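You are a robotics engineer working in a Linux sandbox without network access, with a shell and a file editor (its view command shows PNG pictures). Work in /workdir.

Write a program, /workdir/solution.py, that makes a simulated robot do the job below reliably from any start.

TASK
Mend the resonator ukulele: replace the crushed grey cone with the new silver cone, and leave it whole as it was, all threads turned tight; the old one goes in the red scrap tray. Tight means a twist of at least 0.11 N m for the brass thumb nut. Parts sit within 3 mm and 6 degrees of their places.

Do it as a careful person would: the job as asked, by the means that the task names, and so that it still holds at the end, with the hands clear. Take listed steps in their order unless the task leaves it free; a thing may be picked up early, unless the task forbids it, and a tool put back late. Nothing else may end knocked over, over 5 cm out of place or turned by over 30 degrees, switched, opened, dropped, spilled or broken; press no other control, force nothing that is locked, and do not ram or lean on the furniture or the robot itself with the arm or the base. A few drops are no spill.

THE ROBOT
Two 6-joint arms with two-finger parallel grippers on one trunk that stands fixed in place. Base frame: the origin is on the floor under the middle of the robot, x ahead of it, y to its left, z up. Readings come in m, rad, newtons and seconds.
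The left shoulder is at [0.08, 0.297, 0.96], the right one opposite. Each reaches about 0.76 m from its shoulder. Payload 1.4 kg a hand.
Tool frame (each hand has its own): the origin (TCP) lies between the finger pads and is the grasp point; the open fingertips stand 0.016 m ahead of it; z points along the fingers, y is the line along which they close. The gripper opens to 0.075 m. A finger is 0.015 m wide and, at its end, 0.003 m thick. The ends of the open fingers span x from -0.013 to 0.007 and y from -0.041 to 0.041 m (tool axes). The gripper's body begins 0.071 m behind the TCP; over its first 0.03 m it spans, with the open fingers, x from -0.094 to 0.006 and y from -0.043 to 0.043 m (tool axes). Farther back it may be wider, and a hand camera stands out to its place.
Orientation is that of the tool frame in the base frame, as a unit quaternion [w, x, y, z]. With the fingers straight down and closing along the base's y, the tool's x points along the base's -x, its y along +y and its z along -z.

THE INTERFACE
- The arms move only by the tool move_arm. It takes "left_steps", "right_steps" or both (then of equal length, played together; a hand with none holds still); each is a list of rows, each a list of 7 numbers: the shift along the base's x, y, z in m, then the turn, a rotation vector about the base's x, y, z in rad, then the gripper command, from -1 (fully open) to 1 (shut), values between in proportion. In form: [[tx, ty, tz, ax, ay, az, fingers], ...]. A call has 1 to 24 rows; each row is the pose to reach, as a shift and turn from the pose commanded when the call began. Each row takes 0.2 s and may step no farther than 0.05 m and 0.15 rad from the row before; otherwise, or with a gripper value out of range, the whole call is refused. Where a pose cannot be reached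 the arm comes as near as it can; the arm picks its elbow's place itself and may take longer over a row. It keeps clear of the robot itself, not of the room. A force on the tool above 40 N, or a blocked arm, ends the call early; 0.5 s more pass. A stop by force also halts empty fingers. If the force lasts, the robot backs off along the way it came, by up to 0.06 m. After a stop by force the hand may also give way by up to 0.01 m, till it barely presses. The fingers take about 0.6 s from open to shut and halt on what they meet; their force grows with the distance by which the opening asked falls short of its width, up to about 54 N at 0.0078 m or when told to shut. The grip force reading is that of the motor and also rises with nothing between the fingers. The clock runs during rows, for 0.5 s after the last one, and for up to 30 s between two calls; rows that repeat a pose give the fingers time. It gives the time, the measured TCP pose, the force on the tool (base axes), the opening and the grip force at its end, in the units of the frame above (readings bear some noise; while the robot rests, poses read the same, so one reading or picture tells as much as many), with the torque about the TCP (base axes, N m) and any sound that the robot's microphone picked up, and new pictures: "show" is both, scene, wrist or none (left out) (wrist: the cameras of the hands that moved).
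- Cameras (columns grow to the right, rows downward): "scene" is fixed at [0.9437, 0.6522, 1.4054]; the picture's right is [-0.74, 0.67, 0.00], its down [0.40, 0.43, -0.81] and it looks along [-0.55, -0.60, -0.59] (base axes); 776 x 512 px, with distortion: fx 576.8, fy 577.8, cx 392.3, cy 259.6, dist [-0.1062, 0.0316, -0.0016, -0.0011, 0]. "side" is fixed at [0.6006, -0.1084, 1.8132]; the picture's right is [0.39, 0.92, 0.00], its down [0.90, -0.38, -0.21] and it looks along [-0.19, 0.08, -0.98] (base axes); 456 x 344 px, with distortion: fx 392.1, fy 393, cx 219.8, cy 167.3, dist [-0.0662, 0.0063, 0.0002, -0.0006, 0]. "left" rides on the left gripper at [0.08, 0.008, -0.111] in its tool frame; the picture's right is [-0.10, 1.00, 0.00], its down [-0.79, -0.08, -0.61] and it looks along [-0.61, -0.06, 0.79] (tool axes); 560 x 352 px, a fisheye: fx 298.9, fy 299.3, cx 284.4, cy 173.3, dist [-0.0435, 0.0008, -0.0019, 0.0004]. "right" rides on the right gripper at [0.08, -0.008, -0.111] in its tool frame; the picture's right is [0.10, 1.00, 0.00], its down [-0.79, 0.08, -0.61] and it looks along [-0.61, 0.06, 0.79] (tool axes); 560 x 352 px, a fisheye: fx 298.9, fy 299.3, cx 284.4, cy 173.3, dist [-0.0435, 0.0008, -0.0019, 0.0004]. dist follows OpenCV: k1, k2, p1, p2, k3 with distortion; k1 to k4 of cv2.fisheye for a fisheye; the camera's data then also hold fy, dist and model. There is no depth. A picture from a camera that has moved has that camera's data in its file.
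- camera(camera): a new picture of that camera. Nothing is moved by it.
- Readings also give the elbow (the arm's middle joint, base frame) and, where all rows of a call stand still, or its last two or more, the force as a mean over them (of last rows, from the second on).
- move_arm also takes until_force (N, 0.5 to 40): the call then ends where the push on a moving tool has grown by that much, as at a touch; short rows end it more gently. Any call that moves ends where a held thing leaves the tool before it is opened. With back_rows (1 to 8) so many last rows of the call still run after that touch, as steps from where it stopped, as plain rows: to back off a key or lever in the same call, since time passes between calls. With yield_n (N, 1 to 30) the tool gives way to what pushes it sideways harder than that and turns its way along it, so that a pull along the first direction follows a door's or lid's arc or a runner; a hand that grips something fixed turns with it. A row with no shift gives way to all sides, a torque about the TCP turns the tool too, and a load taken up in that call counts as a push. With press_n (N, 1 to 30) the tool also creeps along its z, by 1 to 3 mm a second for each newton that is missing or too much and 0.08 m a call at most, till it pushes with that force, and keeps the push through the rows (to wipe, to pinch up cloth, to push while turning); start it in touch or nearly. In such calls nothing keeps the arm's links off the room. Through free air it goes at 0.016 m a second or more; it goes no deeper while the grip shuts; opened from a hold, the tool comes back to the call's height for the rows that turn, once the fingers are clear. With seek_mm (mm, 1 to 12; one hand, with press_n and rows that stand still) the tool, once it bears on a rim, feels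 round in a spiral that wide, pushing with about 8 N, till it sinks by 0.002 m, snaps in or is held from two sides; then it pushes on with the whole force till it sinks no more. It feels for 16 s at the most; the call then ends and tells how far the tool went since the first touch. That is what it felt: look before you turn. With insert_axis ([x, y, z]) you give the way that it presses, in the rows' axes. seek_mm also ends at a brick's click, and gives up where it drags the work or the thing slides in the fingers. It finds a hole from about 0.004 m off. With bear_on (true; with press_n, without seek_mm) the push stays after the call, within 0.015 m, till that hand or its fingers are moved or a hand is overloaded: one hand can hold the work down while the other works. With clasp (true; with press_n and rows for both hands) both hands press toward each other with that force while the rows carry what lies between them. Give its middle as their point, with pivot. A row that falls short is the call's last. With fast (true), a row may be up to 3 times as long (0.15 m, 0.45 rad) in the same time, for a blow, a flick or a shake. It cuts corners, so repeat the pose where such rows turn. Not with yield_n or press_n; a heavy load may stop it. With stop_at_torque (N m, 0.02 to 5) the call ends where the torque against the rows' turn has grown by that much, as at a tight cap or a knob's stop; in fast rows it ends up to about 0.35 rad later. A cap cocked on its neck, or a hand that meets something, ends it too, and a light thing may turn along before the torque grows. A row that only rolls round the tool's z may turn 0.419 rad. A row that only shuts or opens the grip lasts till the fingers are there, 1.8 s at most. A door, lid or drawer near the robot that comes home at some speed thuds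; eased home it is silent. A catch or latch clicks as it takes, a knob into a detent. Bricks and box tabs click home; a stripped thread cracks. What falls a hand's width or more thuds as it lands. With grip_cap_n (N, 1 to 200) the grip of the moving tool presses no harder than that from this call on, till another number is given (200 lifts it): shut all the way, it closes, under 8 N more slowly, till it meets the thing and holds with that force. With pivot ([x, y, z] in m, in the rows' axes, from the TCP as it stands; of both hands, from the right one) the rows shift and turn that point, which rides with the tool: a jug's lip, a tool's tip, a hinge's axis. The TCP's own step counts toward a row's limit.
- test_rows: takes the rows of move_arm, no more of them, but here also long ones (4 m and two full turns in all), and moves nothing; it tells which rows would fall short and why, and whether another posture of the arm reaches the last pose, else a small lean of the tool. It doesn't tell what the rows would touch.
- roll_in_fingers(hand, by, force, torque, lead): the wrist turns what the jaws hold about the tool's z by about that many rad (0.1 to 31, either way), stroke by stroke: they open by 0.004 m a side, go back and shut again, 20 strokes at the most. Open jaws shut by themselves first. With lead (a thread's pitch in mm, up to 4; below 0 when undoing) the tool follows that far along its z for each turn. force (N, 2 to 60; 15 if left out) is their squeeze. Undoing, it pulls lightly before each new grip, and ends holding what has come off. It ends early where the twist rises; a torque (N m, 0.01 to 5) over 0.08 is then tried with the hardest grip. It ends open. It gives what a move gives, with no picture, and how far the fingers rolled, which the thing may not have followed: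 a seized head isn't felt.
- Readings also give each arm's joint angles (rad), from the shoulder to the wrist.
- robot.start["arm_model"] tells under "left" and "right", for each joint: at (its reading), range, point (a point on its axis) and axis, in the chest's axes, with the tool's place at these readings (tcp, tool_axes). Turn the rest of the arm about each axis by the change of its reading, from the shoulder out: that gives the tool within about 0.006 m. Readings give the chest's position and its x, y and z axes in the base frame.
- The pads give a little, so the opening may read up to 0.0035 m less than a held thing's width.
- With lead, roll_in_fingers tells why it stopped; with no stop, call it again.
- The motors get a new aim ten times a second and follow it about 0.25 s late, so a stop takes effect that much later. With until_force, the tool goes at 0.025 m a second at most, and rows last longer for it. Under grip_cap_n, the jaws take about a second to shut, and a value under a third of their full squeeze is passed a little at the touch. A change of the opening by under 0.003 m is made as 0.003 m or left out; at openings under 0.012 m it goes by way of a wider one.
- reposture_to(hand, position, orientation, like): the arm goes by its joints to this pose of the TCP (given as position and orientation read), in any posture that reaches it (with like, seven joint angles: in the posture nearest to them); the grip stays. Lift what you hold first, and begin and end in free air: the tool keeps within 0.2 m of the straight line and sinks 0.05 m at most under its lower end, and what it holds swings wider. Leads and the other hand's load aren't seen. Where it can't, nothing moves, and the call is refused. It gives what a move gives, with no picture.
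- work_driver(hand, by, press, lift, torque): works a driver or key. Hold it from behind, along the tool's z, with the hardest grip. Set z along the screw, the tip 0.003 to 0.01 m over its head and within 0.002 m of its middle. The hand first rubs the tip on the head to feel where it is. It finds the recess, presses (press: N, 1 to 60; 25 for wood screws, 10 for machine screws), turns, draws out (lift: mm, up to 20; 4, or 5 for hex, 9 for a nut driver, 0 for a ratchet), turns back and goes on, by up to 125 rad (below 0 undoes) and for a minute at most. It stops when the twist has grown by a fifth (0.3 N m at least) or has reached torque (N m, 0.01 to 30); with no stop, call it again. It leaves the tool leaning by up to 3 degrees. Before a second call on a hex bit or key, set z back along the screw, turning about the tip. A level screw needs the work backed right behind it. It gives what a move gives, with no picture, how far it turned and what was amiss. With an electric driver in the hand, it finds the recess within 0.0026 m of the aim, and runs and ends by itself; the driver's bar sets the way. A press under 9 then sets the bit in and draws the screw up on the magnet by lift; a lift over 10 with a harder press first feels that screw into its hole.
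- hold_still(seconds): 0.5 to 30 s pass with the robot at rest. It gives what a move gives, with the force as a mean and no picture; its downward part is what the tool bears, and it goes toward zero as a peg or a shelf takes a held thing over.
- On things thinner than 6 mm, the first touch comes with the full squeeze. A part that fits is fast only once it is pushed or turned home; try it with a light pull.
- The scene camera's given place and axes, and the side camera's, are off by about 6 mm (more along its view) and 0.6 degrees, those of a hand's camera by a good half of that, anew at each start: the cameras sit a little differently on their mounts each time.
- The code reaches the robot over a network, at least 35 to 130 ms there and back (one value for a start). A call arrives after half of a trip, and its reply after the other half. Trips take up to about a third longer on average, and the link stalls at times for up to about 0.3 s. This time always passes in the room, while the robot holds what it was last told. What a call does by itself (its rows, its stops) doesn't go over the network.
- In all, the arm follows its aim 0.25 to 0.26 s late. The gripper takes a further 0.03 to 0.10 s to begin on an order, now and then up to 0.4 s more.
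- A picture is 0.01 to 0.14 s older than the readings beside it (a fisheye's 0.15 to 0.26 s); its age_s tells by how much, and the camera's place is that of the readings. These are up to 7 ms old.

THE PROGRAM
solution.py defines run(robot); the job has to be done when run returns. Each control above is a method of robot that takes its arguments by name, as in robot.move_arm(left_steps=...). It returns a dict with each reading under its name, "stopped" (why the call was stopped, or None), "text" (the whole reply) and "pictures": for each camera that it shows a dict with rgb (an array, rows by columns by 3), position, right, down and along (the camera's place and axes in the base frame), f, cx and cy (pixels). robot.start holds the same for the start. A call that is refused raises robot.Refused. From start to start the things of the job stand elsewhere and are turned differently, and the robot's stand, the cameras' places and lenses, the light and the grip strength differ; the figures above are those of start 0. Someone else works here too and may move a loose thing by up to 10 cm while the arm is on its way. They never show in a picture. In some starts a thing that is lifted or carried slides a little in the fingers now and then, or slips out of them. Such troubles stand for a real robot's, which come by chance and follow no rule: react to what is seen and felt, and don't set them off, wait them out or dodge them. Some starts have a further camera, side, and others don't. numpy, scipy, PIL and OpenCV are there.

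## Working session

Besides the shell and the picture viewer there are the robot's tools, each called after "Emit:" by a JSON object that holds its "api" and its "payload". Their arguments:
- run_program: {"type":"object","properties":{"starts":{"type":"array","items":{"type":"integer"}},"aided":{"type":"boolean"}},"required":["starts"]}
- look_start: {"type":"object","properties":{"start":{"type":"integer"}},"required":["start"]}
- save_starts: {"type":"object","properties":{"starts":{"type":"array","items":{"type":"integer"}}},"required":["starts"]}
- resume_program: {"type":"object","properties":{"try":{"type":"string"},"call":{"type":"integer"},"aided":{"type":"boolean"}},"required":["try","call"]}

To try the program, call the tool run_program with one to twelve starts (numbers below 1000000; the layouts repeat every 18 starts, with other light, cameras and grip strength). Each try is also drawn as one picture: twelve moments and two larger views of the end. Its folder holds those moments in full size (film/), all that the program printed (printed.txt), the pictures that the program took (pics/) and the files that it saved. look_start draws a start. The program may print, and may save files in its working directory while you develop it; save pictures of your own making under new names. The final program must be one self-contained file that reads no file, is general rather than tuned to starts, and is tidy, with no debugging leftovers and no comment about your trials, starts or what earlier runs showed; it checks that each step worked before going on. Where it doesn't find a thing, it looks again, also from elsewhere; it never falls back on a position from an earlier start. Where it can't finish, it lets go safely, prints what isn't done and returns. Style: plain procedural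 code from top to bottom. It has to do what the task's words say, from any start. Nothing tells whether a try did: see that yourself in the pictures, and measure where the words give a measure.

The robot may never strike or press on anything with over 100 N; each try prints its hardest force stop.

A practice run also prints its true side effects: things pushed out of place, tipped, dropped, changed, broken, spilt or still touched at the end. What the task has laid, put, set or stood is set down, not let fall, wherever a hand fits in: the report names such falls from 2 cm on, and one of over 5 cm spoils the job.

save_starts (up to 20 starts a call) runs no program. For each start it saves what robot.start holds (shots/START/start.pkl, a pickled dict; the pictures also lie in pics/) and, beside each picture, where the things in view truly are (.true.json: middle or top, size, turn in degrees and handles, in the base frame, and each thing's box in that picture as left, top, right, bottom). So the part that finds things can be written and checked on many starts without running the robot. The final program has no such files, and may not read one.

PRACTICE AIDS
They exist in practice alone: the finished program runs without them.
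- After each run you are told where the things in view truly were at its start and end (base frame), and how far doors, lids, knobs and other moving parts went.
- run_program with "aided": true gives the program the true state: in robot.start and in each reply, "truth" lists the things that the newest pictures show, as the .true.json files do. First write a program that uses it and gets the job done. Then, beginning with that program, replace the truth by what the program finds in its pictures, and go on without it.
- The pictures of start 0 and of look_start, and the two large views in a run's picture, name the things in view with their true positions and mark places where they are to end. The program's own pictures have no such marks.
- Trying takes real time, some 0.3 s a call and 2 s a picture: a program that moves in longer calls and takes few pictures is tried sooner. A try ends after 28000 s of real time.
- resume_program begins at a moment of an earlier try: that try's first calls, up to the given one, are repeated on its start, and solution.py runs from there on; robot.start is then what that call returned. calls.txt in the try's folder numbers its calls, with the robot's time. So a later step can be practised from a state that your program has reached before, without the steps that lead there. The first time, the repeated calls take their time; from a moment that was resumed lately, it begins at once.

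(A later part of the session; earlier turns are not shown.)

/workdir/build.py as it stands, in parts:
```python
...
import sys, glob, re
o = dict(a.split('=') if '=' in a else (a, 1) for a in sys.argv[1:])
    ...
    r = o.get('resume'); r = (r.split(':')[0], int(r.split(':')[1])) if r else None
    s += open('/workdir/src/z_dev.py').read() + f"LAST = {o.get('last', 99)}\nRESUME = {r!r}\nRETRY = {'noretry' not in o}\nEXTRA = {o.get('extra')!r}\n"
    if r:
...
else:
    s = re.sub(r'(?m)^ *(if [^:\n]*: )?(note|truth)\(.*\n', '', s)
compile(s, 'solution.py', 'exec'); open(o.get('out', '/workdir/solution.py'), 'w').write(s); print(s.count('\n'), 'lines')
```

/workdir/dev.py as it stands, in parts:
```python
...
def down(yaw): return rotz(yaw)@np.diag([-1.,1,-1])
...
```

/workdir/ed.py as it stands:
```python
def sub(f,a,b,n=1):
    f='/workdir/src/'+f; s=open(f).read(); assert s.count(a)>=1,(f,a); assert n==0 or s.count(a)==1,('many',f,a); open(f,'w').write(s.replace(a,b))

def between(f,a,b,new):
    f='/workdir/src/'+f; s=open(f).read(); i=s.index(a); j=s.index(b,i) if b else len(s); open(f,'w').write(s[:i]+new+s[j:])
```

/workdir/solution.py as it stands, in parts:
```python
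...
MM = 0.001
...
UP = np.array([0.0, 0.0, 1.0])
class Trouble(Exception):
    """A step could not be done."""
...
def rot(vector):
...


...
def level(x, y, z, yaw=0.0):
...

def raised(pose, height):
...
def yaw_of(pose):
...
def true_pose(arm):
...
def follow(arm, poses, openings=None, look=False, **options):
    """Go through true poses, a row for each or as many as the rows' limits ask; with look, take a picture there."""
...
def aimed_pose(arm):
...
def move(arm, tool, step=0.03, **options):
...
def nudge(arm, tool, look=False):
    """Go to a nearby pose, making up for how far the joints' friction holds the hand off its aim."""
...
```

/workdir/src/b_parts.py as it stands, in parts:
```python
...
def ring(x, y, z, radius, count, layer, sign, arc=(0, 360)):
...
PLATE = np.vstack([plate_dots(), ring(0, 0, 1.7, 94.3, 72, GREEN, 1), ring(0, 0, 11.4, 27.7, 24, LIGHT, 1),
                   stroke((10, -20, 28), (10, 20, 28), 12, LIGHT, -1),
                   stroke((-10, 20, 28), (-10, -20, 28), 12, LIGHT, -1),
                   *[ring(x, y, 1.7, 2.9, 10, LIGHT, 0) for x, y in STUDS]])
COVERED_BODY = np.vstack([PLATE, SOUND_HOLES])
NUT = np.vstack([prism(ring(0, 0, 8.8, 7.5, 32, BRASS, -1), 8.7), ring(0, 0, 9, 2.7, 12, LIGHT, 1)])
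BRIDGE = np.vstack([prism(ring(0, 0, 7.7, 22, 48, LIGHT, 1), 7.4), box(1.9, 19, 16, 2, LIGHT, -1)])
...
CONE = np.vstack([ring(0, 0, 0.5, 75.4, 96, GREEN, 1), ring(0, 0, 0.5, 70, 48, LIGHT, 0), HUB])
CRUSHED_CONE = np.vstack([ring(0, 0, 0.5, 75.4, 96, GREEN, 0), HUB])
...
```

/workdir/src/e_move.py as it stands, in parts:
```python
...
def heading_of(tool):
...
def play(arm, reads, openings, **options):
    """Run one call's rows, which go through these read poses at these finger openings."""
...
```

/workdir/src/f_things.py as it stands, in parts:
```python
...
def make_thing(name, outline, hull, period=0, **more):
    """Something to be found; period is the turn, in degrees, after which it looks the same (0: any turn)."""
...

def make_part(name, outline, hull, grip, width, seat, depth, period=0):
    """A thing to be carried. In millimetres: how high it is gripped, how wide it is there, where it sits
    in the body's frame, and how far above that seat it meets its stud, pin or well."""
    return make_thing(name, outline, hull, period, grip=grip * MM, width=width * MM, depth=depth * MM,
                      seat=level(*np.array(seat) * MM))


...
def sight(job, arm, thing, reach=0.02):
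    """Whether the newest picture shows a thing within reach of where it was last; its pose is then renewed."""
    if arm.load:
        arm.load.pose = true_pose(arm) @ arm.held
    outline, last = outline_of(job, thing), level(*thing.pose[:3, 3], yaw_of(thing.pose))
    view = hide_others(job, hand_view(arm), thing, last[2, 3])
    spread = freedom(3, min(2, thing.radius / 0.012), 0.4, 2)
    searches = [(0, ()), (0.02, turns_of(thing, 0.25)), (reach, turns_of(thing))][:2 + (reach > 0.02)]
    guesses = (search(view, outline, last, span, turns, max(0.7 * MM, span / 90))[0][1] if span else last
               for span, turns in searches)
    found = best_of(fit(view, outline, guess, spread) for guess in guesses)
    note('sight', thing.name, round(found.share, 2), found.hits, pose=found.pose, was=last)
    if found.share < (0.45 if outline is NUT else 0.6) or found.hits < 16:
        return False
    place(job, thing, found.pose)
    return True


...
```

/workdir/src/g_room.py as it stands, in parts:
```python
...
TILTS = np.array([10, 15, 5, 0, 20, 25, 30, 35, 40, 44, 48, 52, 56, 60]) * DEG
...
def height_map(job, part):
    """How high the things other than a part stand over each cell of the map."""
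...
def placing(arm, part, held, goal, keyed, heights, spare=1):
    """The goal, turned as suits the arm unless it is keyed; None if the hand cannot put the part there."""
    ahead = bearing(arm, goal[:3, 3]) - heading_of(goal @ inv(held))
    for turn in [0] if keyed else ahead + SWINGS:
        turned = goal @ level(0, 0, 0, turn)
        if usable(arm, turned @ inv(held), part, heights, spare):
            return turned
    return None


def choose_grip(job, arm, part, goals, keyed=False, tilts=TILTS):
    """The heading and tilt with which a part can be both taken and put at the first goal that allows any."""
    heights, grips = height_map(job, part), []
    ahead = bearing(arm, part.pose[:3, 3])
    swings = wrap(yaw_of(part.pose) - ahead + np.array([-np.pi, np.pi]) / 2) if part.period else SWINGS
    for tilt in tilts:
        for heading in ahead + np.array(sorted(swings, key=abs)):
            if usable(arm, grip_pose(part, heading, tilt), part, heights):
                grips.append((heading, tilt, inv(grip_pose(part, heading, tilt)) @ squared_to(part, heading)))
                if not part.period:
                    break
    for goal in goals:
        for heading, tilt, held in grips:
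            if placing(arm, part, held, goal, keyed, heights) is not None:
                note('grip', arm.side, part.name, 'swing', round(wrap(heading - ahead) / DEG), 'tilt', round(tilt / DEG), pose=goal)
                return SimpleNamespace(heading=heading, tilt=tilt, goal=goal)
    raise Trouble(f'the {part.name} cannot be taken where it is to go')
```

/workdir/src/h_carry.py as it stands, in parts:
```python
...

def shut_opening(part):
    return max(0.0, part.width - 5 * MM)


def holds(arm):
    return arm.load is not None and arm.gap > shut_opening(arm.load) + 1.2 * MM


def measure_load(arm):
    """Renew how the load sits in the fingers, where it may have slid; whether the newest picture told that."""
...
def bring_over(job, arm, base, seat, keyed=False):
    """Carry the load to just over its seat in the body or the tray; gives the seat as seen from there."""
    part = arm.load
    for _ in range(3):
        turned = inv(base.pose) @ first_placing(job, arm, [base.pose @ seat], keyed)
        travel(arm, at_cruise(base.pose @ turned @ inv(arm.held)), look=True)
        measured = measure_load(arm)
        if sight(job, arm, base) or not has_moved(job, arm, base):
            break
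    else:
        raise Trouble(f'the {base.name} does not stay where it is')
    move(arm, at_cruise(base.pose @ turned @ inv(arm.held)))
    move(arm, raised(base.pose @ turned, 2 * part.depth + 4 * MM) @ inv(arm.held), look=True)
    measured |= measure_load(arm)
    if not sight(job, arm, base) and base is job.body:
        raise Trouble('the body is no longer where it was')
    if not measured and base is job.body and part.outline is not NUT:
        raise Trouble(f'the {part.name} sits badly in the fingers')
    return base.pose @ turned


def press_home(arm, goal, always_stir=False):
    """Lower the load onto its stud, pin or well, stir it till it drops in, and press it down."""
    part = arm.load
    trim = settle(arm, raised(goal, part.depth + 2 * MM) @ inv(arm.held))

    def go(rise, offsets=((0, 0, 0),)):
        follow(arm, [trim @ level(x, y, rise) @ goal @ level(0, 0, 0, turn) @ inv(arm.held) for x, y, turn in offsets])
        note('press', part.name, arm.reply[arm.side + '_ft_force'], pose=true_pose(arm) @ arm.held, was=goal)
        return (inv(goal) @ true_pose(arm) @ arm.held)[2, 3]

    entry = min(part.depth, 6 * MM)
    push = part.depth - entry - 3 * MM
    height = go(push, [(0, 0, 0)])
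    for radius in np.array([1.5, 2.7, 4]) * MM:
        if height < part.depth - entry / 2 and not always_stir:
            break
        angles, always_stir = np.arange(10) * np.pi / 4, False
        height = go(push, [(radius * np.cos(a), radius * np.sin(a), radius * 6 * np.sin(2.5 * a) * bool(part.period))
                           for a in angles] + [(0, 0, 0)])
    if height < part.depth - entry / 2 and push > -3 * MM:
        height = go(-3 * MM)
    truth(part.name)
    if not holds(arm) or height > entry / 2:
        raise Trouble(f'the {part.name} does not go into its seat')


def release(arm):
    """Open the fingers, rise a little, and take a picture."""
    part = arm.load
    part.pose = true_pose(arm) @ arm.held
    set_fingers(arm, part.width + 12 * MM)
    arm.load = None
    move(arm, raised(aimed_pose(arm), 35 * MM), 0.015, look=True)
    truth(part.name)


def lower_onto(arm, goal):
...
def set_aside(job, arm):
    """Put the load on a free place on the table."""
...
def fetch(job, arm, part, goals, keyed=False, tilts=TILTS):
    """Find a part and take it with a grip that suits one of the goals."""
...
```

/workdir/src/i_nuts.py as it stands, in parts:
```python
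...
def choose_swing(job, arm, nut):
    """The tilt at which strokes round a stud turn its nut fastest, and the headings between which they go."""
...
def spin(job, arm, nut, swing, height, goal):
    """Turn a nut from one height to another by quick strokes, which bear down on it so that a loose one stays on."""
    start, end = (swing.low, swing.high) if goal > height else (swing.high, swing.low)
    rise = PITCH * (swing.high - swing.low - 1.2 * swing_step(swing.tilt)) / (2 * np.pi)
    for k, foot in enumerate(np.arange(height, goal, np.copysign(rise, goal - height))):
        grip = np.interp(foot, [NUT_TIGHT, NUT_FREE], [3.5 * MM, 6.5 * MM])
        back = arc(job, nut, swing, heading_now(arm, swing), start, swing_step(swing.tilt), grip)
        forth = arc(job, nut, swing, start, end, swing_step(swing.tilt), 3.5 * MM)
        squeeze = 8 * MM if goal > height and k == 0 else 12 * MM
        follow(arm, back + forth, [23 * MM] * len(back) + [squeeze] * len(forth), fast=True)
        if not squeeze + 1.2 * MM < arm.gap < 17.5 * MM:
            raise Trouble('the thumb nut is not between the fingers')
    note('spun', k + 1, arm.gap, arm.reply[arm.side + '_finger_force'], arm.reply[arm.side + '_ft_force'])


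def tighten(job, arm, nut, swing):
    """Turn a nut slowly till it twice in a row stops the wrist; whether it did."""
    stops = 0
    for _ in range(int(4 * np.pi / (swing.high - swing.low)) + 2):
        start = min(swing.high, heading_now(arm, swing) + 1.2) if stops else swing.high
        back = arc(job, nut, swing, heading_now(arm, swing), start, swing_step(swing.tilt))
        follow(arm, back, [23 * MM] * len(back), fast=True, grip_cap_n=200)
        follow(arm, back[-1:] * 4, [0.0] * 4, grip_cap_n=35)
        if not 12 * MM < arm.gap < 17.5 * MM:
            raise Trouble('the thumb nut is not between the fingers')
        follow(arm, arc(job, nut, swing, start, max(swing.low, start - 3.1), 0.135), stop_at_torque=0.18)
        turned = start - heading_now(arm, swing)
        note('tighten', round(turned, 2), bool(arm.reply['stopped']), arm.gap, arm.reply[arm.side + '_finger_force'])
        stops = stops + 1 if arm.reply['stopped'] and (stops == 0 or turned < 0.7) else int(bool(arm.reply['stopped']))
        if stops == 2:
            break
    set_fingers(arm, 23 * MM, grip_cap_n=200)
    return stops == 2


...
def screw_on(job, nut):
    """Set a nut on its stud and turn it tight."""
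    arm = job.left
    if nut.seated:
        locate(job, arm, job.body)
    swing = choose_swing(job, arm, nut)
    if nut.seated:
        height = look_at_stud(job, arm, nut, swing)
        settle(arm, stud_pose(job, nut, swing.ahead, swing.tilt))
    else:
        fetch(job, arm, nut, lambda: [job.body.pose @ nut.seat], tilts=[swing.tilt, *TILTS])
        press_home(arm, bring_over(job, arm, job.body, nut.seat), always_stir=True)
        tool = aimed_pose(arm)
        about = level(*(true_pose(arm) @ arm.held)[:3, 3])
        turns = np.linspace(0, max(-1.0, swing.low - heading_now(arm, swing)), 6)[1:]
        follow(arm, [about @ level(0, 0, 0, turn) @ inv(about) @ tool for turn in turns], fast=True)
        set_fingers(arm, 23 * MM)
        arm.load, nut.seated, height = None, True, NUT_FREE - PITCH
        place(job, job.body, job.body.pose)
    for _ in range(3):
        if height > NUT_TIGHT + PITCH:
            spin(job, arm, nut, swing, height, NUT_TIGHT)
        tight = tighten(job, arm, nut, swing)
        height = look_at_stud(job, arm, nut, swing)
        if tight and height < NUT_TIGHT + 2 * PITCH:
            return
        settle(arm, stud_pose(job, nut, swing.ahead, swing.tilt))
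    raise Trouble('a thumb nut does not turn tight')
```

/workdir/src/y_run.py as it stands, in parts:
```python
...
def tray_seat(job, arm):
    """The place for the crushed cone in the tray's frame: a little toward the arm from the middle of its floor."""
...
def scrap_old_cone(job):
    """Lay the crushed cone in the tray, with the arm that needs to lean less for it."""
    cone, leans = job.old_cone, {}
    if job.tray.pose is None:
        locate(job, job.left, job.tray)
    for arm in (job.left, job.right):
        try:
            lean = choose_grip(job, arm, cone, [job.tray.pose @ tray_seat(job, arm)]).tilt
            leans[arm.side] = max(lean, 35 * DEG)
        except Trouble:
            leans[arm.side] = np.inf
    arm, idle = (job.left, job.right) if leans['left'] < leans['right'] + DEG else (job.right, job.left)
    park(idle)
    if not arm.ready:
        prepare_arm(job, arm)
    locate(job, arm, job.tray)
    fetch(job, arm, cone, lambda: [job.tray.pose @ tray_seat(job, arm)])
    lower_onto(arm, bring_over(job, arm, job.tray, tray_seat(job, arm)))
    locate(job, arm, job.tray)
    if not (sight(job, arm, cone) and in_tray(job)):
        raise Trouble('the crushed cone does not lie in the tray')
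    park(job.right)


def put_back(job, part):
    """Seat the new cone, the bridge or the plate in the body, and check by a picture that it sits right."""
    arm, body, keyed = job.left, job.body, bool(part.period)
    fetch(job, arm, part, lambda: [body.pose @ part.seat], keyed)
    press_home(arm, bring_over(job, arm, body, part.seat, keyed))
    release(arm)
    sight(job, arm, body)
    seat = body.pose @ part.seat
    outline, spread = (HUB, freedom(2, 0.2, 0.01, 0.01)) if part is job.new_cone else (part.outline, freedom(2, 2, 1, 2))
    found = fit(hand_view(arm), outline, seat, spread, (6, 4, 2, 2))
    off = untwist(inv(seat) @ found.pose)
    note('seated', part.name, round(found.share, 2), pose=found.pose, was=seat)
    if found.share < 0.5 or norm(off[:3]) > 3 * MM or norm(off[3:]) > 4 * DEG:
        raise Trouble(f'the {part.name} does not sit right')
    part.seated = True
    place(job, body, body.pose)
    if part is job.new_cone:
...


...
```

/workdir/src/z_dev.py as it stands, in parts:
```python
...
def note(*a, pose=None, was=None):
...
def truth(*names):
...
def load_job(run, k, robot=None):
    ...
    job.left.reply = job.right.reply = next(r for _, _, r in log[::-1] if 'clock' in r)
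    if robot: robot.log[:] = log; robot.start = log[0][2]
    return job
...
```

```bash
cd /workdir; python3 - <<'E'
from ed import *
between('h_carry.py','def press_home(','def release(','''def off_seat(job, arm, seat):
    """How the load lies off its seat in the newest picture, as a pose in the seat's frame."""
    if arm.load.outline is not CONE:  # the well's edge would be taken for the cone's
        measure_load(arm)
    sight(job, arm, job.body)
    off = inv(job.body.pose @ seat) @ true_pose(arm) @ arm.held
    note('OFF', arm.reply[arm.side + '_ft_force'], pose=off)
    return off


def touch_rim(job, arm, seat):
    """Lower the load by sight till it bears on its stud, pin or well, or is a little way in; gives how it lies then.

    A nut is too small to show how far it is from the camera: it is stood on its stud, off the middle, to learn that.
    """
    part, beside = arm.load, 3 * MM * (arm.load.outline is NUT)
    for rise in (5 * MM, 3 * MM, -5 * MM):
        nudge(arm, job.body.pose @ seat @ level(beside, 0, part.depth + rise) @ inv(arm.held), look=True)
        off = off_seat(job, arm, seat)
    if beside and abs(off[0, 3]) > 1.5 * MM and abs(part.depth - off[2, 3]) < 3 * MM:
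        line = (arm.mount - arm.held)[:3, 3]
        arm.held[:3, 3] += line * (part.depth - off[2, 3]) / (true_pose(arm)[:3, :3] @ line)[2]
        off = off_seat(job, arm, seat)
    return off


def is_in(part, off):
    return off[2, 3] < part.depth - min(part.depth / 2, 3 * MM) and norm(off[:2, 3]) < 3 * MM


def press_home(job, arm, seat):
    """Set the load on its stud, pin or well, slide it by sight till it drops in, and press it down."""
    part = arm.load
    for _ in range(4):
        off, start = touch_rim(job, arm, seat), aimed_pose(arm)
        for k in range(6):
            if is_in(part, off) or norm(off[:2, 3]) > 6 * MM or norm((aimed_pose(arm) - start)[:2, 3]) > 10 * MM:
                break
            goal = job.body.pose @ seat
            tool = goal @ level(*-off[:2, 3], 0, -yaw_of(off) * bool(part.period)) @ inv(goal) @ aimed_pose(arm)
            circle = [level(*rot(UP * angle) @ [(1 + 0.4 * k) * MM, 0, 0]) @ tool for angle in range(6)]
            follow(arm, circle + [tool], look=True)
            off = off_seat(job, arm, seat)
        if is_in(part, off):
            move(arm, raised(true_pose(arm), -off[2, 3] - 3 * MM), 6 * MM)
            truth(part.name)
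            if holds(arm) and (inv(job.body.pose @ seat) @ true_pose(arm) @ arm.held)[2, 3] < 4 * MM:
                return
        move(arm, raised(true_pose(arm), part.depth + 10 * MM - off[2, 3]), 4 * MM, look=True)
        measure_load(arm)
    raise Trouble(f'the {part.name} does not go into its seat')


''')
sub('h_carry.py','''    """Carry the load to just over its seat in the body or the tray; gives the seat as seen from there."""''','''    """Carry the load to just over its seat in the body or the tray; gives the seat, turned as suits the hand."""''')
sub('h_carry.py',"raised(base.pose @ turned, 2 * part.depth + 4 * MM)","raised(base.pose @ turned, part.depth + max(part.depth + 4 * MM, 12 * MM))")
sub('h_carry.py',"    return base.pose @ turned\n","    return turned\n")
between('h_carry.py','def shut_opening(','def holds','')
sub('h_carry.py','shut_opening(arm.load)','arm.load.shut')
sub('h_carry.py','shut_opening(part)','part.shut')
sub('f_things.py','''def make_part(name, outline, hull, grip, width, seat, depth, period=0):
    """A thing to be carried. In millimetres: how high it is gripped, how wide it is there, where it sits
    in the body's frame, and how far above that seat it meets its stud, pin or well."""
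    return make_thing(name, outline, hull, period, grip=grip * MM, width=width * MM, depth=depth * MM,
                      seat=level(*np.array(seat) * MM))''','''def make_part(name, outline, hull, grip, width, seat, depth, period=0):
    """A thing to be carried. In millimetres: how high it is gripped, how wide it is there, where it sits
    in the body's frame, and how far above that seat it meets its stud, pin or well."""
    return make_thing(name, outline, hull, period, grip=grip * MM, width=width * MM, depth=depth * MM,
                      shut=max(0, width - 8) * MM, seat=level(*np.array(seat) * MM))''')
sub('f_things.py',"found.share < (0.45 if outline is NUT else 0.6)","found.share < (0.6 if thing.period else 0.45)")
sub('b_parts.py',"ring(0, 0, 8.8, 7.5, 32","ring(0, 0, 8.8, 7.6, 32")
sub('y_run.py',"lower_onto(arm, bring_over(job, arm, job.tray, tray_seat(job, arm)))","seat = bring_over(job, arm, job.tray, tray_seat(job, arm))\n    lower_onto(arm, job.tray.pose @ seat)")
sub('y_run.py',"press_home(arm, bring_over(","press_home(job, arm, bring_over(")
sub('i_nuts.py',"press_home(arm, bring_over(job, arm, job.body, nut.seat), always_stir=True)","press_home(job, arm, bring_over(job, arm, job.body, nut.seat))")
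sub('i_nuts.py','''        follow(arm, back + forth, [23 * MM] * len(back) + [squeeze] * len(forth), fast=True)
        if not squeeze + 1.2 * MM < arm.gap < 17.5 * MM:
            raise Trouble('the thumb nut is not between the fingers')
''','''        try:
            follow(arm, back + forth, [23 * MM] * len(back) + [squeeze] * len(forth), fast=True)
        except Trouble:
            break
        if not squeeze + 1.2 * MM < arm.gap < 17.5 * MM:
            break
''')
sub('i_nuts.py','''    """Turn a nut from one height to another by quick strokes, which bear down on it so that a loose one stays on."""''','''    """Turn a nut from one height toward another by quick strokes, for as long as the fingers keep finding it.

    The strokes bear down on the nut, so that a loose one stays on its stud.
    """''')
sub('i_nuts.py','''        if not 12 * MM < arm.gap < 17.5 * MM:
            raise Trouble('the thumb nut is not between the fingers')
''','''        if not 12 * MM < arm.gap < 17.5 * MM:
            break
''')
sub('g_room.py','''    heights, grips = height_map(job, part), []
''','''    heights, grips = height_map(job, part), []
''')
E
grep -n "shut_opening\|trim" src/*.py
cat > x1.py <<'E'
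arm, nut = job.left, job.nuts[1]
swing = choose_swing(job, arm, nut)
def tn():
    t = min((t for t in arm.reply['truth'] if 'nut' in t['name']), key=lambda t: norm(np.array(t['centre']) - (job.body.pose @ nut.seat)[:3, 3])); b = [t for t in arm.reply['truth'] if 'body' in t['name']][0]; return t['centre'], t['tilt'], b['centre'][:2], b['yaw']
for k in range(8):
    fetch(job, arm, nut, lambda: [job.body.pose @ nut.seat], tilts=[swing.tilt, *TILTS])
    press_home(job, arm, bring_over(job, arm, job.body, nut.seat))
    note('DONE', *tn())
    follow(arm, [raised(aimed_pose(arm), z * MM) for z in (3, 6, 9, 12, 15, 18)])
    note('DONE lifted', *tn())
    set_aside(job, arm)
E
python3 build.py dev noretry last=10 resume=021_start13:11 extra=x1.py; python3 - <<'E'
s=open('/workdir/solution.py').read()
s=s.replace("    if robot: robot.log[:] = log;","    for p in job.parts: p.shut = max(0, p.width - 8 * MM); p.outline = next(o for o in (NUT, PLATE, BRIDGE, CONE, CRUSHED_CONE) if o.shape == p.outline.shape)\n    if robot: robot.log[:] = log;")
open('/workdir/solution.py','w').write(s)
f='/workdir/src/z_dev.py'; s=open(f).read()
s=s.replace("    if robot: robot.log[:] = log;","    for p in job.parts: p.shut = max(0, p.width - 8 * MM); p.outline = next(o for o in (NUT, PLATE, BRIDGE, CONE, CRUSHED_CONE) if o.shape == p.outline.shape)\n    if robot: robot.log[:] = log;")
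open(f,'w').write(s)
E
```

```text
021_start13 resume at call 240
1538 lines
```

Emit:
{"api": "resume_program", "payload": {"try": "021_start13", "call": 240, "aided": true}}

```text
start 13: the program crashed; ended at 880 s after 149 calls; force stops 0; side effects: ru nut1 is still touched; picture: runs/024_start13/film.png
truly, at the start (base frame, m): teal resonator ukulele body middle [0.484, 0.053, 0.774], turned -54.0 degrees; new silver cone middle [0.324, 0.266, 0.758], turned -46.0 degrees; round wooden bridge middle [0.462, 0.083, 0.813], turned -54.0 degrees; silver cover plate middle [0.462, 0.083, 0.813], turned -54.0 degrees; brass thumb nut middle [0.413, 0.152, 0.805], turned -54.0 degrees; brass thumb nut middle [0.547, 0.077, 0.805], turned -54.0 degrees; brass thumb nut middle [0.441, 0.001, 0.805], turned -54.0 degrees; crushed grey cone middle [0.462, 0.083, 0.792], turned -54.0 degrees; scrap top [0.757, -0.21, 0.744], turned -35.0 degrees; polishing cloth middle [0.399, 0.441, 0.76], its own corners [[0.434, 0.419, 0.741], [0.437, 0.508, 0.741], [0.456, 0.414, 0.765], [0.289, 0.379, 0.741]], 22% lying open
truly, at the end (base frame, m): teal resonator ukulele body middle [0.483, 0.055, 0.774], turned -53.0 degrees; new silver cone middle [0.461, 0.085, 0.792], turned -66.0 degrees; round wooden bridge middle [0.461, 0.084, 0.813], turned -53.0 degrees; silver cover plate middle [0.46, 0.086, 0.813], turned -53.0 degrees; brass thumb nut middle [0.409, 0.153, 0.805], turned 5.0 degrees; brass thumb nut middle [0.546, 0.082, 0.819], turned 42.0 degrees; brass thumb nut middle [0.344, 0.163, 0.744], turned 149.0 degrees; crushed grey cone middle [0.75, -0.21, 0.762], turned -91.0 degrees; scrap top [0.757, -0.21, 0.744], turned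 -35.0 degrees; brass baseplate middle [0.815, -0.037, 0.747], turned -45.0 degrees; wound coil middle [0.868, 0.03, 0.746], turned -45.0 degrees; red scrap tray middle [0.757, -0.21, 0.754], turned -35.0 degrees; wound coil middle [0.909, 0.071, 0.746], turned -45.0 degrees; polishing cloth middle [0.399, 0.441, 0.76], its own corners [[0.434, 0.419, 0.741], [0.437, 0.508, 0.741], [0.456, 0.414, 0.765], [0.289, 0.379, 0.741]], 22% lying open; cream pickup cover middle [0.967, 0.122, 0.752], turned -45.0 degrees
END call 240 t 0 real 0
Traceback (most recent call last):
  File "solution.py", line 1532, in run
    if EXTRA: exec(open('/workdir/' + EXTRA).read(), {**globals(), 'job': job})
              ~~~~^^^^^^^^^^^^^^^^^^^^^^^^^^^^^^^^^^^^^^^^^^^^^^^^^^^^^^^^^^^^^
  File "<string>", line 7, in <module>
  File "solution.py", line 1101, in press_home
    raise Trouble(f'the {part.name} does not go into its seat')
<run_path>.Trouble: the thumb nut does not go into its seat
```

```bash
cd /workdir; W=130 ./nt 024_start13 | grep "OFF\|REPLY\|DONE"
```

```text
  #250 t597 OFF [0.6, 0.2, -0.1] [ 3.6 -2.4 11.7 -0.1  0.3  0.3]
  #251 t599 OFF [2.7, -0.9, -0.2] [3.6 0.8 2.7 0.4 0.4 0.3]
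  #252 t600 OFF [2.1, -0.5, 4.0] [ 4.1 -0.6  2.7 -0.8 -0.   0.1]
  #252 t600 OFF [2.1, -0.5, 4.0] [ 4.1 -0.1  3.  -0.7  0.1  0.1]
  #253 t603 OFF [0.3, -0.2, 3.6] [ 3.4 -0.8  3.1 -1.  -0.7 -0. ]
  #254 t606 OFF [2.3, -0.2, 0.1] [-0.3  1.2  1.3 -0.4 -0.9 -0.2]
  #255 t607 DONE [0.546, 0.078, 0.81] 0 [0.483, 0.053] -54.0
  #256 t609 DONE lifted [0.547, 0.077, 0.822] 0 [0.483, 0.053] -54.0
  #270 t632 OFF [0.3, 0.1, 0.7] [ 3.3 -0.6  7.7  0.2  0.2  0.1]
  #271 t633 OFF [1.6, -1.8, 1.5] [ 3.4  0.5  2.9  0.1  0.1 -0. ]
  #272 t635 OFF [1.4, 0.0, 6.1] [ 3.4  0.2  2.8  0.2  0.2 -0.1]
  #272 t635 OFF [1.4, 0.0, 6.1] [ 3.4  0.5  3.   0.4  0.2 -0.1]
  #273 t638 OFF [-1.5, 0.5, 2.5] [ 3.2 -0.4  3.1  0.2 -0.6 -0. ]
  #274 t640 OFF [-0.7, 0.4, 6.3] [ 2.3 -1.7  3.2 -0.1 -1.1 -0.1]
  #275 t643 OFF [1.1, 0.3, 5.7] [ 0.6 -2.4  3.2 -0.4 -1.5 -0.1]
  #276 t646 OFF [-0.3, 0.4, 2.3] [-2.1 -1.6  3.3 -0.7 -0.9 -0.2]
  #278 t649 OFF [-2.8, 0.6, -0.3] [-1.  -1.2 10.6 -0.3 -0.   0.1]
  #279 t650 OFF [0.3, -0.8, -0.2] [ 3.5  0.4  6.8 -0.1  0.1  0.3]
  #280 t652 OFF [-2.4, 1.3, 7.1] [ 3.8  0.5  3.1 -0.3  0.  -0. ]
  #280 t652 OFF [-2.4, 1.3, 7.1] [ 3.8  0.4  3.  -0.4  0.  -0. ]
  #281 t655 OFF [-1.4, 1.7, 8.4] [ 3.7 -0.1  3.  -0.5 -0.4 -0. ]
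  #282 t658 OFF [0.3, 0.2, 7.6] [ 3.4 -0.7  3.1 -0.4 -1.3 -0. ]
  #283 t660 OFF [-2.2, 3.0, 6.4] [ 2.1 -1.5  3.1 -0.6 -1.9 -0.1]
  #285 t664 OFF [-2.6, 1.6, -0.3] [-0.8 -1.3 11.3  0.1 -0.2  0.1]
  #286 t666 OFF [1.8, -0.5, 2.8] [ 1.8  1.2  3.1 -0.2  0.3  0.4]
  #287 t667 OFF [-2.3, 1.8, 4.8] [ 1.9  1.2  3.1  0.   0.4 -0. ]
  #287 t667 OFF [-2.3, 1.8, 4.8] [ 1.9  1.1  3.1 -0.   0.4 -0. ]
  #288 t670 OFF [-2.2, 1.1, 4.1] [ 2.   0.6  3.   0.1  0.4 -0.1]
  #289 t673 OFF [-2.1, 1.1, 5.4] [ 2.   0.3  3.1  0.1  0.3 -0. ]
  #290 t675 OFF [0.4, 0.1, 6.8] [ 1.9 -0.1  3.   0.  -0.2 -0.1]
  #291 t678 OFF [0.4, -0.2, 7.0] [ 1.7 -0.5  3.1  0.1 -0.8 -0. ]
  #292 t681 OFF [1.6, -0.8, 6.4] [ 1.4 -1.1  3.1  0.3 -0.9 -0.1]
  #293 t684 OFF [0.8, -0.3, 6.3] [ 0.8 -1.6  3.1 -0.1 -1.3 -0.1]
  #295 t687 OFF [-0.7, 0.0, -0.6] [ 0.7  0.7  7.1  0.3 -0.   0.2]
  #296 t688 OFF [0.6, -1.1, 0.8] [ 2.2 -0.5  6.7  0.1 -0.   0.1]
  #297 t690 OFF [-3.6, 1.5, 2.6] [ 2.5  0.5  2.9 -0.1 -0.   0.1]
  #297 t690 OFF [-3.6, 1.5, 2.6] [ 2.6  0.7  3.  -0.2 -0.1  0.1]
  #298 t693 OFF [-1.3, 0.1, 4.2] [ 2.4  0.2  2.9 -0.6 -0.1  0.1]
  #299 t696 OFF [-2.0, 1.2, 2.6] [ 2.3 -0.1  2.9 -0.6 -0.2  0.1]
  #300 t698 OFF [-1.0, 0.6, 3.8] [-0.  -2.5  2.9 -1.3 -0.6 -0.1]
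  #301 t701 OFF [0.9, 0.1, 2.1] [-1.1 -2.1  3.  -1.4 -0.3 -0.1]
  #302 t704 OFF [0.2, -0.8, -0.1] [-0.2  0.5  0.8 -1.5 -0.4  0.1]
  #303 t705 DONE [0.546, 0.078, 0.81] 0 [0.483, 0.053] -54.0
  #304 t706 DONE lifted [0.546, 0.078, 0.822] 0 [0.483, 0.054] -54.0
  #318 t730 OFF [0.3, 0.4, 0.4] [ 0.2  0.2  8.5 -0.2  0.2  0.3]
  #319 t731 OFF [-1.8, 1.5, 0.4] [ 2.5 -2.   4.4  0.  -0.  -0. ]
  #320 t733 OFF [1.0, -0.3, 7.3] [ 2.9 -1.8  3.  -0.4 -0.  -0.1]
  #320 t733 OFF [1.0, -0.3, 7.3] [ 2.9 -1.8  3.  -0.3 -0.1 -0.1]
  #321 t736 OFF [-1.4, 1.2, 4.6] [ 3.  -2.2  3.  -1.  -0.1 -0. ]
  #322 t739 OFF [0.8, -0.9, 7.1] [ 3.  -2.4  2.9 -1.4 -0.5  0. ]
  #323 t742 OFF [-1.1, 0.7, 5.2] [ 2.8 -2.4  2.9 -1.6 -1.1  0. ]
  #325 t745 OFF [0.2, -0.3, 1.1] [-0.7 -0.8 10.4 -0.7  0.   0. ]
  #326 t747 OFF [-0.8, 0.7, -0.7] [ 2.9 -0.4  5.2  0.1 -0.2 -0.3]
  #327 t748 OFF [0.2, -0.4, 8.5] [ 3.   0.3  2.7 -0.1  0.3 -0.2]
  #327 t748 OFF [0.2, -0.4, 8.5] [ 3.   0.6  2.9 -0.1  0.3 -0.2]
  #328 t751 OFF [-1.5, 2.1, 5.3] [ 3.   0.2  2.8 -0.2  0.2 -0.2]
  #329 t754 OFF [-1.0, 0.5, 7.8] [ 2.9 -0.1  2.9  0.1 -0.7 -0. ]
  #330 t756 OFF [0.8, 0.9, 7.4] [ 2.7 -0.6  2.8  0.2 -1.4  0. ]
  #331 t759 OFF [1.6, 0.5, 8.0] [ 1.8 -1.1  2.8 -0.  -1.8  0.1]
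  #333 t763 OFF [2.3, -1.3, 0.0] [-1.1  3.5  3.   0.7 -0.1  0. ]
  #334 t764 OFF [0.7, -0.4, -0.1] [ 3.4 -1.2  6.8 -0.3  0.1 -0.1]
  #335 t766 OFF [0.8, -1.6, 4.5] [ 3.5 -0.1  2.5 -0.1  0.1 -0.1]
  #335 t766 OFF [0.8, -1.6, 4.5] [ 3.5  0.3  2.8  0.1  0.1 -0.1]
  #336 t769 OFF [-1.0, 1.3, 1.1] [ 3.1 -0.6  2.8 -0.5 -0.1 -0.1]
  #337 t771 OFF [0.9, 1.1, 3.1] [ 1.7 -1.6  2.9 -1.1 -0.6 -0. ]
  #338 t774 OFF [1.1, -0.6, 4.4] [ 0.  -1.8  2.8 -1.  -0.6  0. ]
  #339 t777 OFF [-0.9, 0.6, 1.4] [-1.8 -0.7  2.9 -1.  -0.2  0. ]
  #340 t780 OFF [-1.2, 0.9, 1.1] [-1.9  1.5  2.8 -0.7  0.4 -0. ]
  #341 t782 OFF [2.2, 0.1, 0.5] [-0.2  0.2 -0.4 -0.6  0.2 -0.5]
  #342 t783 DONE [0.546, 0.079, 0.81] 0 [0.483, 0.054] -54.0
  #343 t785 DONE lifted [0.547, 0.079, 0.823] 0 [0.483, 0.055] -53.0
  #357 t808 OFF [-2.1, 1.3, 0.2] [ 2.8 -1.3 10.2 -0.5  0.1  0.4]
  #358 t809 OFF [-0.4, 0.0, 1.0] [ 3.1 -0.6  6.  -0.2 -0.   0.3]
  #359 t810 OFF [-0.7, 0.9, 7.5] [ 3.1 -0.3  2.5 -0.  -0.   0. ]
  #359 t810 OFF [-0.7, 0.9, 7.5] [3.1 0.3 3.  0.3 0.  0. ]
  #360 t814 OFF [-1.3, 0.9, 7.7] [ 3.  -0.1  3.   0.6 -0.   0. ]
  #361 t816 OFF [-0.5, 0.5, 9.5] [ 2.9 -0.7  2.9  0.5 -0.8  0. ]
  #362 t819 OFF [0.8, 0.5, 8.2] [ 2.6 -1.2  2.9  0.5 -1.5 -0. ]
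  #363 t822 OFF [0.1, 1.4, 8.3] [ 0.1 -2.3  2.8  0.2 -1.7 -0. ]
  #365 t825 OFF [1.5, -1.2, -1.3] [-1.   1.6  5.6  0.8 -0.2  0.3]
  #366 t827 OFF [0.9, -0.1, -0.4] [4.1 0.2 4.9 0.1 0.4 0. ]
  #367 t828 OFF [1.5, -0.8, 4.3] [ 4.3 -1.4  2.6 -1.6  0.3  0.1]
  #367 t828 OFF [1.5, -0.8, 4.3] [ 4.3 -0.9  2.9 -1.9  0.4  0.1]
  #368 t831 OFF [-1.6, 0.9, -0.4] [ 1.5 -2.4  3.5 -1.4 -0.2 -0.1]
  #369 t834 OFF [0.1, 0.3, 0.5] [-0.5 -0.3  4.3 -1.7 -0.2 -0.1]
  #370 t837 OFF [-1.3, 0.5, 1.2] [-0.6 -1.2  5.  -1.6 -0.2 -0. ]
  #371 t839 OFF [1.2, -0.8, 0.4] [-1.2  1.4  2.8 -1.4 -0.1 -0. ]
  #372 t842 OFF [0.5, -0.6, 1.3] [-1.  -1.2  4.7 -1.8  0.2 -0.1]
  #373 t845 OFF [1.2, 0.2, 0.1] [ 0.1 -0.   2.7 -1.5  0.1 -0.1]
  #375 t848 OFF [-2.2, 0.7, 0.4] [ 0.7 -1.1 12.6 -0.9  0.3  0.5]
  #376 t850 OFF [-2.1, 1.2, -0.7] [ 2.9  0.4  6.1  0.2 -0.1  0. ]
  #377 t851 OFF [0.6, -0.9, 8.2] [ 3.   0.7  2.4  0.4  0.  -0.1]
  #377 t851 OFF [0.6, -0.9, 8.2] [ 3.   1.3  2.9  0.6 -0.  -0.1]
  #378 t854 OFF [-1.8, 1.0, 6.4] [ 3.   0.6  2.7  0.3  0.  -0.3]
  #379 t857 OFF [-2.7, 1.8, 5.8] [ 2.9  0.2  2.8  0.6 -0.6 -0.3]
  #380 t860 OFF [-1.6, 1.9, 5.1] [ 2.6 -0.2  2.7  0.3 -1.3 -0.3]
  #381 t862 OFF [1.4, 0.3, 7.2] [ 0.9 -1.3  2.7  0.3 -1.7 -0.3]
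  #383 t866 OFF [1.9, -1.2, -0.8] [-0.5  1.3  6.7  0.5 -0.  -0.1]
  #384 t867 OFF [-2.2, -0.7, 0.1] [ 1.7 -0.1  8.1  0.  -0.1  0. ]
  #385 t869 OFF [0.7, -0.2, 7.5] [ 3.5 -0.5  2.5 -0.2 -0.1  0.1]
  #385 t869 OFF [0.7, -0.2, 7.5] [ 3.5  0.1  3.   0.  -0.   0.1]
  #386 t872 OFF [-2.4, 0.3, 4.3] [ 3.5 -0.4  2.9  0.   0.   0. ]
  #387 t875 OFF [-2.0, 1.5, 5.1] [ 3.3 -0.9  2.9 -0.4 -0.6  0. ]
  #388 t877 OFF [-0.3, 0.4, 5.8] [ 2.9 -1.3  2.9 -0.9 -1.3  0.1]
```

```bash
cd /workdir; cat > x1.py <<'E'
arm, nut = job.left, job.nuts[1]
swing = choose_swing(job, arm, nut)
def tn():
    t = min((t for t in arm.reply['truth'] if 'nut' in t['name']), key=lambda t: norm(np.array(t['centre']) - (job.body.pose @ nut.seat)[:3, 3])); b = [t for t in arm.reply['truth'] if 'body' in t['name']][0]; return t['centre'], t['tilt'], b['centre'][:2], b['yaw']
fetch(job, arm, nut, lambda: [job.body.pose @ nut.seat], tilts=[swing.tilt, *TILTS])
seat = bring_over(job, arm, job.body, nut.seat)
import io, contextlib
def offs():
    held = arm.held.copy()
    with contextlib.redirect_stdout(io.StringIO()): o = off_seat(job, arm, seat)
    arm.held = held; return o
def approach():
    for rise in (7, 4, 2.5):
        nudge(arm, job.body.pose @ seat @ level(0, 0, (3 + rise) * MM) @ inv(arm.held), look=True); off = offs()
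    return off
def lift():
    move(arm, raised(true_pose(arm), 14 * MM), 3 * MM, look=True); offs(); note('DONE lifted', (arm.read - arm.aim)[:3, 3] * 1e3, *tn())
for k in range(6):
    off = approach(); o = [off[:3, 3] * 1e3]; ok = False
    nudge(arm, job.body.pose @ seat @ level(0, 0, 1 * MM) @ inv(arm.held), look=True); off = offs(); o += [off[:3, 3] * 1e3, arm.reply['left_ft_force'][2]]
    for j in range(6):
        if off[2, 3] < 1.6 * MM: break
        goal = job.body.pose @ seat; F = arm.reply['left_ft_force'][2]
        tool = goal @ level(*-0.7 * off[:2, 3], np.clip((F - 2.5) * 0.4 * MM - (off[2, 3] - 3 * MM), -2 * MM, 2 * MM)) @ inv(goal) @ aimed_pose(arm)
        rows = [goal @ level(r * 6 * MM * np.cos(a), r * 4 * MM * np.sin(a), 0) @ inv(goal) @ tool for a, r in zip(np.arange(20) * 1.05, np.interp(range(20), [0, 2, 6, 19], [0.4, 1, 1, 0.15]))]
        follow(arm, rows + [tool], look=True); off = offs(); o += [off[:3, 3] * 1e3, arm.reply['left_ft_force'][2]]
    note('DONE stir', *o, *tn()); lift()
for k in range(6):
    off = approach(); o = [off[:3, 3] * 1e3]
    try: play(arm, [arm.aim] * 2, [arm.opening] * 2, press_n=3, seek_mm=3, insert_axis=[0, 0, -1], show='wrist')
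    except Trouble as e: note(e)
    o += [offs()[:3, 3] * 1e3, arm.reply['left_ft_force']]
    try: play(arm, [raised(arm.aim, -8 * MM)], [arm.opening], until_force=1)
    except Trouble as e: note(e)
    note('DONE seek', *o, arm.reply['left_ft_force'], *tn()); lift()
E
python3 build.py dev noretry last=10 resume=021_start13:11 extra=x1.py
```

```text
021_start13 resume at call 240
1539 lines
```

Emit:
{"api": "resume_program", "payload": {"try": "021_start13", "call": 240, "aided": true}}

```text
start 13: the program ran to its end; ended at 832 s after 81 calls; force stops 0; side effects: ru nut1 is still touched; picture: runs/025_start13/film.png
truly, at the start (base frame, m): teal resonator ukulele body middle [0.484, 0.053, 0.774], turned -54.0 degrees; new silver cone middle [0.324, 0.266, 0.758], turned -46.0 degrees; round wooden bridge middle [0.462, 0.083, 0.813], turned -54.0 degrees; silver cover plate middle [0.462, 0.083, 0.813], turned -54.0 degrees; brass thumb nut middle [0.413, 0.152, 0.805], turned -54.0 degrees; brass thumb nut middle [0.547, 0.077, 0.805], turned -54.0 degrees; brass thumb nut middle [0.441, 0.001, 0.805], turned -54.0 degrees; crushed grey cone middle [0.462, 0.083, 0.792], turned -54.0 degrees; scrap top [0.757, -0.21, 0.744], turned -35.0 degrees; polishing cloth middle [0.399, 0.441, 0.76], its own corners [[0.434, 0.419, 0.741], [0.437, 0.508, 0.741], [0.456, 0.414, 0.765], [0.289, 0.379, 0.741]], 22% lying open
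truly, at the end (base frame, m): teal resonator ukulele body middle [0.482, 0.057, 0.774], turned -52.0 degrees; new silver cone middle [0.46, 0.086, 0.792], turned -65.0 degrees; round wooden bridge middle [0.46, 0.086, 0.813], turned -52.0 degrees; silver cover plate middle [0.459, 0.087, 0.813], turned -52.0 degrees; brass thumb nut middle [0.407, 0.153, 0.805], turned 6.0 degrees; brass thumb nut middle [0.544, 0.082, 0.82], turned 42.0 degrees; brass thumb nut middle [0.344, 0.163, 0.744], turned 149.0 degrees; crushed grey cone middle [0.75, -0.21, 0.762], turned -91.0 degrees; scrap top [0.757, -0.21, 0.744], turned -35.0 degrees; brass baseplate middle [0.815, -0.037, 0.747], turned -45.0 degrees; wound coil middle [0.868, 0.03, 0.746], turned -45.0 degrees; red scrap tray middle [0.757, -0.21, 0.754], turned -35.0 degrees; wound coil middle [0.909, 0.071, 0.746], turned -45.0 degrees; polishing cloth middle [0.399, 0.441, 0.76], its own corners [[0.434, 0.419, 0.741], [0.437, 0.508, 0.741], [0.456, 0.414, 0.765], [0.289, 0.379, 0.741]], 22% lying open; cream pickup cover middle [0.967, 0.122, 0.752], turned -45.0 degrees
END call 240 t 0 real 0
```

```bash
cd /workdir; W=260 ./nt 025_start13 | grep "OFF\|REPLY\|DONE" | sed 's/\[.stopped.*//'
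```

```text
  #254 t607 DONE stir [1.3 0.8 3.4] [ 1.  -0.   2.4] 1.5 [-0.2  0.3 -0.5] -0.5 [0.546, 0.078, 0.81] 0 [0.483, 0.053] -54.0
  #255 t609 DONE lifted [ 0.1 -0.4 -3.2] [0.546, 0.077, 0.82] 0 [0.483, 0.054] -54.0
  #260 t621 DONE stir [ 0.2 -0.2  9.2] [ 0.4 -0.9  3.2] 0.2 [-0.2  0.2 -0.5] -0.9 [0.546, 0.078, 0.81] 0 [0.483, 0.054] -54.0
  #261 t623 DONE lifted [ 0.2  0.3 -2.8] [0.546, 0.078, 0.82] 0 [0.483, 0.054] -54.0
  #265 t629 DONE stir [-0.3  0.9  4. ] [-0.4  0.3  0.5] 0.6 [0.545, 0.078, 0.811] 0 [0.483, 0.054] -54.0
  #266 t632 DONE lifted [ 0.3 -1.  -2.3] [0.546, 0.078, 0.822] 0 [0.483, 0.054] -54.0
  #270 t637 DONE stir [ 0.4 -3.2 10. ] [-0.2  0.3 -0.5] 1.4 [0.546, 0.079, 0.81] 0 [0.483, 0.054] -54.0
  #271 t640 DONE lifted [-0.8 -1.2 -2.8] [0.545, 0.079, 0.821] 0 [0.483, 0.054] -54.0
  #277 t657 DONE stir [-0.1 -0.3  4.1] [-0.  -0.5  4.1] 0.1 [ 0.5 -3.2  2.6] 1.6 [-0.2  0.1  0.3] -0.3 [0.545, 0.079, 0.811] 0 [0.483, 0.054] -54.0
  #278 t659 DONE lifted [ 0.2 -0.5 -2.3] [0.545, 0.079, 0.822] 0 [0.483, 0.054] -54.0
  #284 t676 DONE stir [-0.2  1.6  3.1] [-0.2 -2.   2.8] -1.1 [-0.5 -3.1  2.6] 5.5 [-0.1  0.6 -0.3] 0.2 [0.545, 0.08, 0.81] 0 [0.483, 0.055] -53.0
  #285 t678 DONE lifted [ 1.5 -1.4  0.7] [0.547, 0.079, 0.825] 0 [0.483, 0.055] -53.0
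  #289 t700 REPLY None ['the left tool went since the first touch: [0.0012, -0.0008, -0.0034]']
  #290 t702 REPLY stopped in row 1 (left hand): the force on the tool changed by as much as was asked; the commanded pose now lies on the row's line, as far along as the tool got 
  #290 t702 DONE seek [0.4 1.6 2.6] [-0.2  0.  -0.7] [1.9, 0.2, 5.9] [2.2, 0.6, 3.7] [0.545, 0.08, 0.81] 0 [0.483, 0.055] -53.0
  #291 t703 DONE lifted [-1.  -0.1 -2.9] [0.544, 0.08, 0.82] 0 [0.483, 0.055] -53.0
  #295 t725 REPLY None ['the left tool went since the first touch: [0.0018, 0.0005, -0.0035]']
  #296 t726 REPLY stopped in row 1 (left hand): the force on the tool changed by as much as was asked; the commanded pose now lies on the row's line, as far along as the tool got 
  #296 t726 DONE seek [-1.3  1.6  2.5] [-0.1 -0.3 -0.9] [1.4, 0.2, 6.1] [-2.8, 1.5, -0.4] [0.545, 0.081, 0.81] 0 [0.483, 0.055] -53.0
  #297 t728 DONE lifted [-1.5  0.2 -2.7] [0.543, 0.081, 0.82] 0 [0.483, 0.056] -53.0
  #301 t751 REPLY None ['the left tool went since the first touch: [0.0003, -0.0001, -0.0004]']
  #302 t752 REPLY stopped in row 1 (left hand): the force on the tool changed by as much as was asked; the commanded pose now lies on the row's line, as far along as the tool got 
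  #302 t752 DONE seek [ 0.2 -0.3  8.1] [-0.2 -1.  -1.4] [-4.8, 2.7, 3.0] [-2.3, 1.0, -1.5] [0.545, 0.082, 0.81] 0 [0.483, 0.056] -53.0
  #303 t754 DONE lifted [ 2.7 -1.4 -3.6] [0.547, 0.081, 0.819] 0 [0.483, 0.056] -52.0
  #307 t777 REPLY None ['the left tool went since the first touch: [0.0021, -0.0002, -0.0035]']
  #308 t778 REPLY stopped in row 1 (left hand): the force on the tool changed by as much as was asked; the commanded pose now lies on the row's line, as far along as the tool got 
  #308 t778 DONE seek [-0.8  0.9  2.7] [-0.1 -1.5 -1.6] [-3.3, 2.6, 1.3] [-0.9, 0.3, 1.5] [0.545, 0.082, 0.81] 0 [0.483, 0.056] -52.0
  #309 t780 DONE lifted [ 2.  -2.4 -2.9] [0.546, 0.08, 0.821] 1 [0.483, 0.056] -52.0
  #313 t803 REPLY None ['the left tool went since the first touch: [-0.0017, 0.0017, -0.0035]']
  #314 t804 REPLY stopped in row 1 (left hand): the force on the tool changed by as much as was asked; the commanded pose now lies on the row's line, as far along as the tool got 
  #314 t804 DONE seek [-1.  -2.3  8.6] [-0.2 -1.5 -1.8] [1.7, 0.8, 5.2] [-2.1, 0.4, -1.1] [0.544, 0.083, 0.81] 0 [0.482, 0.057] -52.0
  #315 t806 DONE lifted [ 0.7  0.6 -3.5] [0.545, 0.083, 0.819] 0 [0.482, 0.057] -52.0
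  #319 t829 REPLY None ['the left tool went since the first touch: [0.0002, -0.0001, -0.0004]']
  #320 t830 REPLY stopped in row 1 (left hand): the force on the tool changed by as much as was asked; the commanded pose now lies on the row's line, as far along as the tool got 
  #320 t830 DONE seek [0.5 0.3 4.5] [-0.3 -2.2 -2.2] [1.5, -0.5, 8.2] [-3.1, 0.8, -0.3] [0.544, 0.084, 0.81] 0 [0.482, 0.057] -52.0
  #321 t832 DONE lifted [-0.1 -0.1 -2.6] [0.544, 0.082, 0.82] 0 [0.482, 0.057] -52.0
```

```bash
cd /workdir; python3 - <<'E'
from ed import *
between('h_carry.py','def touch_rim(','def release(','''def stir(arm, goal, off):
    """Bearing lightly on a rim, feel round the goal in shrinking circles, wide enough for the joints' play."""
    too_hard = (arm.reply[arm.side + '_ft_force'][2] - 2.5) * 0.4 * MM
    rise = np.clip(too_hard - max(0, off[2, 3] - arm.load.depth), -3 * MM, 3 * MM)
    centre = goal @ level(*-0.7 * off[:2, 3], rise, -yaw_of(off) * bool(arm.load.period)) @ inv(goal) @ aimed_pose(arm)
    sizes, along = np.interp(range(21), [0, 2, 6, 19, 20], [0.4, 1, 1, 0.15, 0]), rot(UP * heading_of(centre))
    follow(arm, [level(*along @ [4 * np.sin(1.05 * k), 6 * np.cos(1.05 * k), 0] * size * MM) @ centre
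                 for k, size in enumerate(sizes)], look=True)


def press_home(job, arm, seat):
    """Lower the load by sight onto its stud, pin or well, stir it till it drops in, and press it down."""
    part = arm.load
    entry = min(part.depth, 6 * MM)
    for _ in range(3):
        for rise in (7 * MM, 4 * MM, 2.5 * MM, MM - entry):
            nudge(arm, raised(job.body.pose @ seat, part.depth + rise) @ inv(arm.held), look=True)
            off = off_seat(job, arm, seat)
        for _ in range(5):
            if off[2, 3] < part.depth - entry / 2 or norm(off[:2, 3]) > 6 * MM:
                break
            stir(arm, job.body.pose @ seat, off)
            off = off_seat(job, arm, seat)
        if off[2, 3] < part.depth - entry / 2 and norm(off[:2, 3]) < entry:
            move(arm, raised(true_pose(arm), -off[2, 3] - 3 * MM), 6 * MM, look=True)
            off = off_seat(job, arm, seat)
            truth(part.name)
            if holds(arm) and off[2, 3] < entry / 2 and norm(off[:2, 3]) < entry:
                return
        move(arm, raised(true_pose(arm), part.depth + 12 * MM - off[2, 3]), 3 * MM, look=True)
        measure_load(arm)
    raise Trouble(f'the {part.name} does not go into its seat')


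''')
E
python3 build.py dev
```

```text
1530 lines
```

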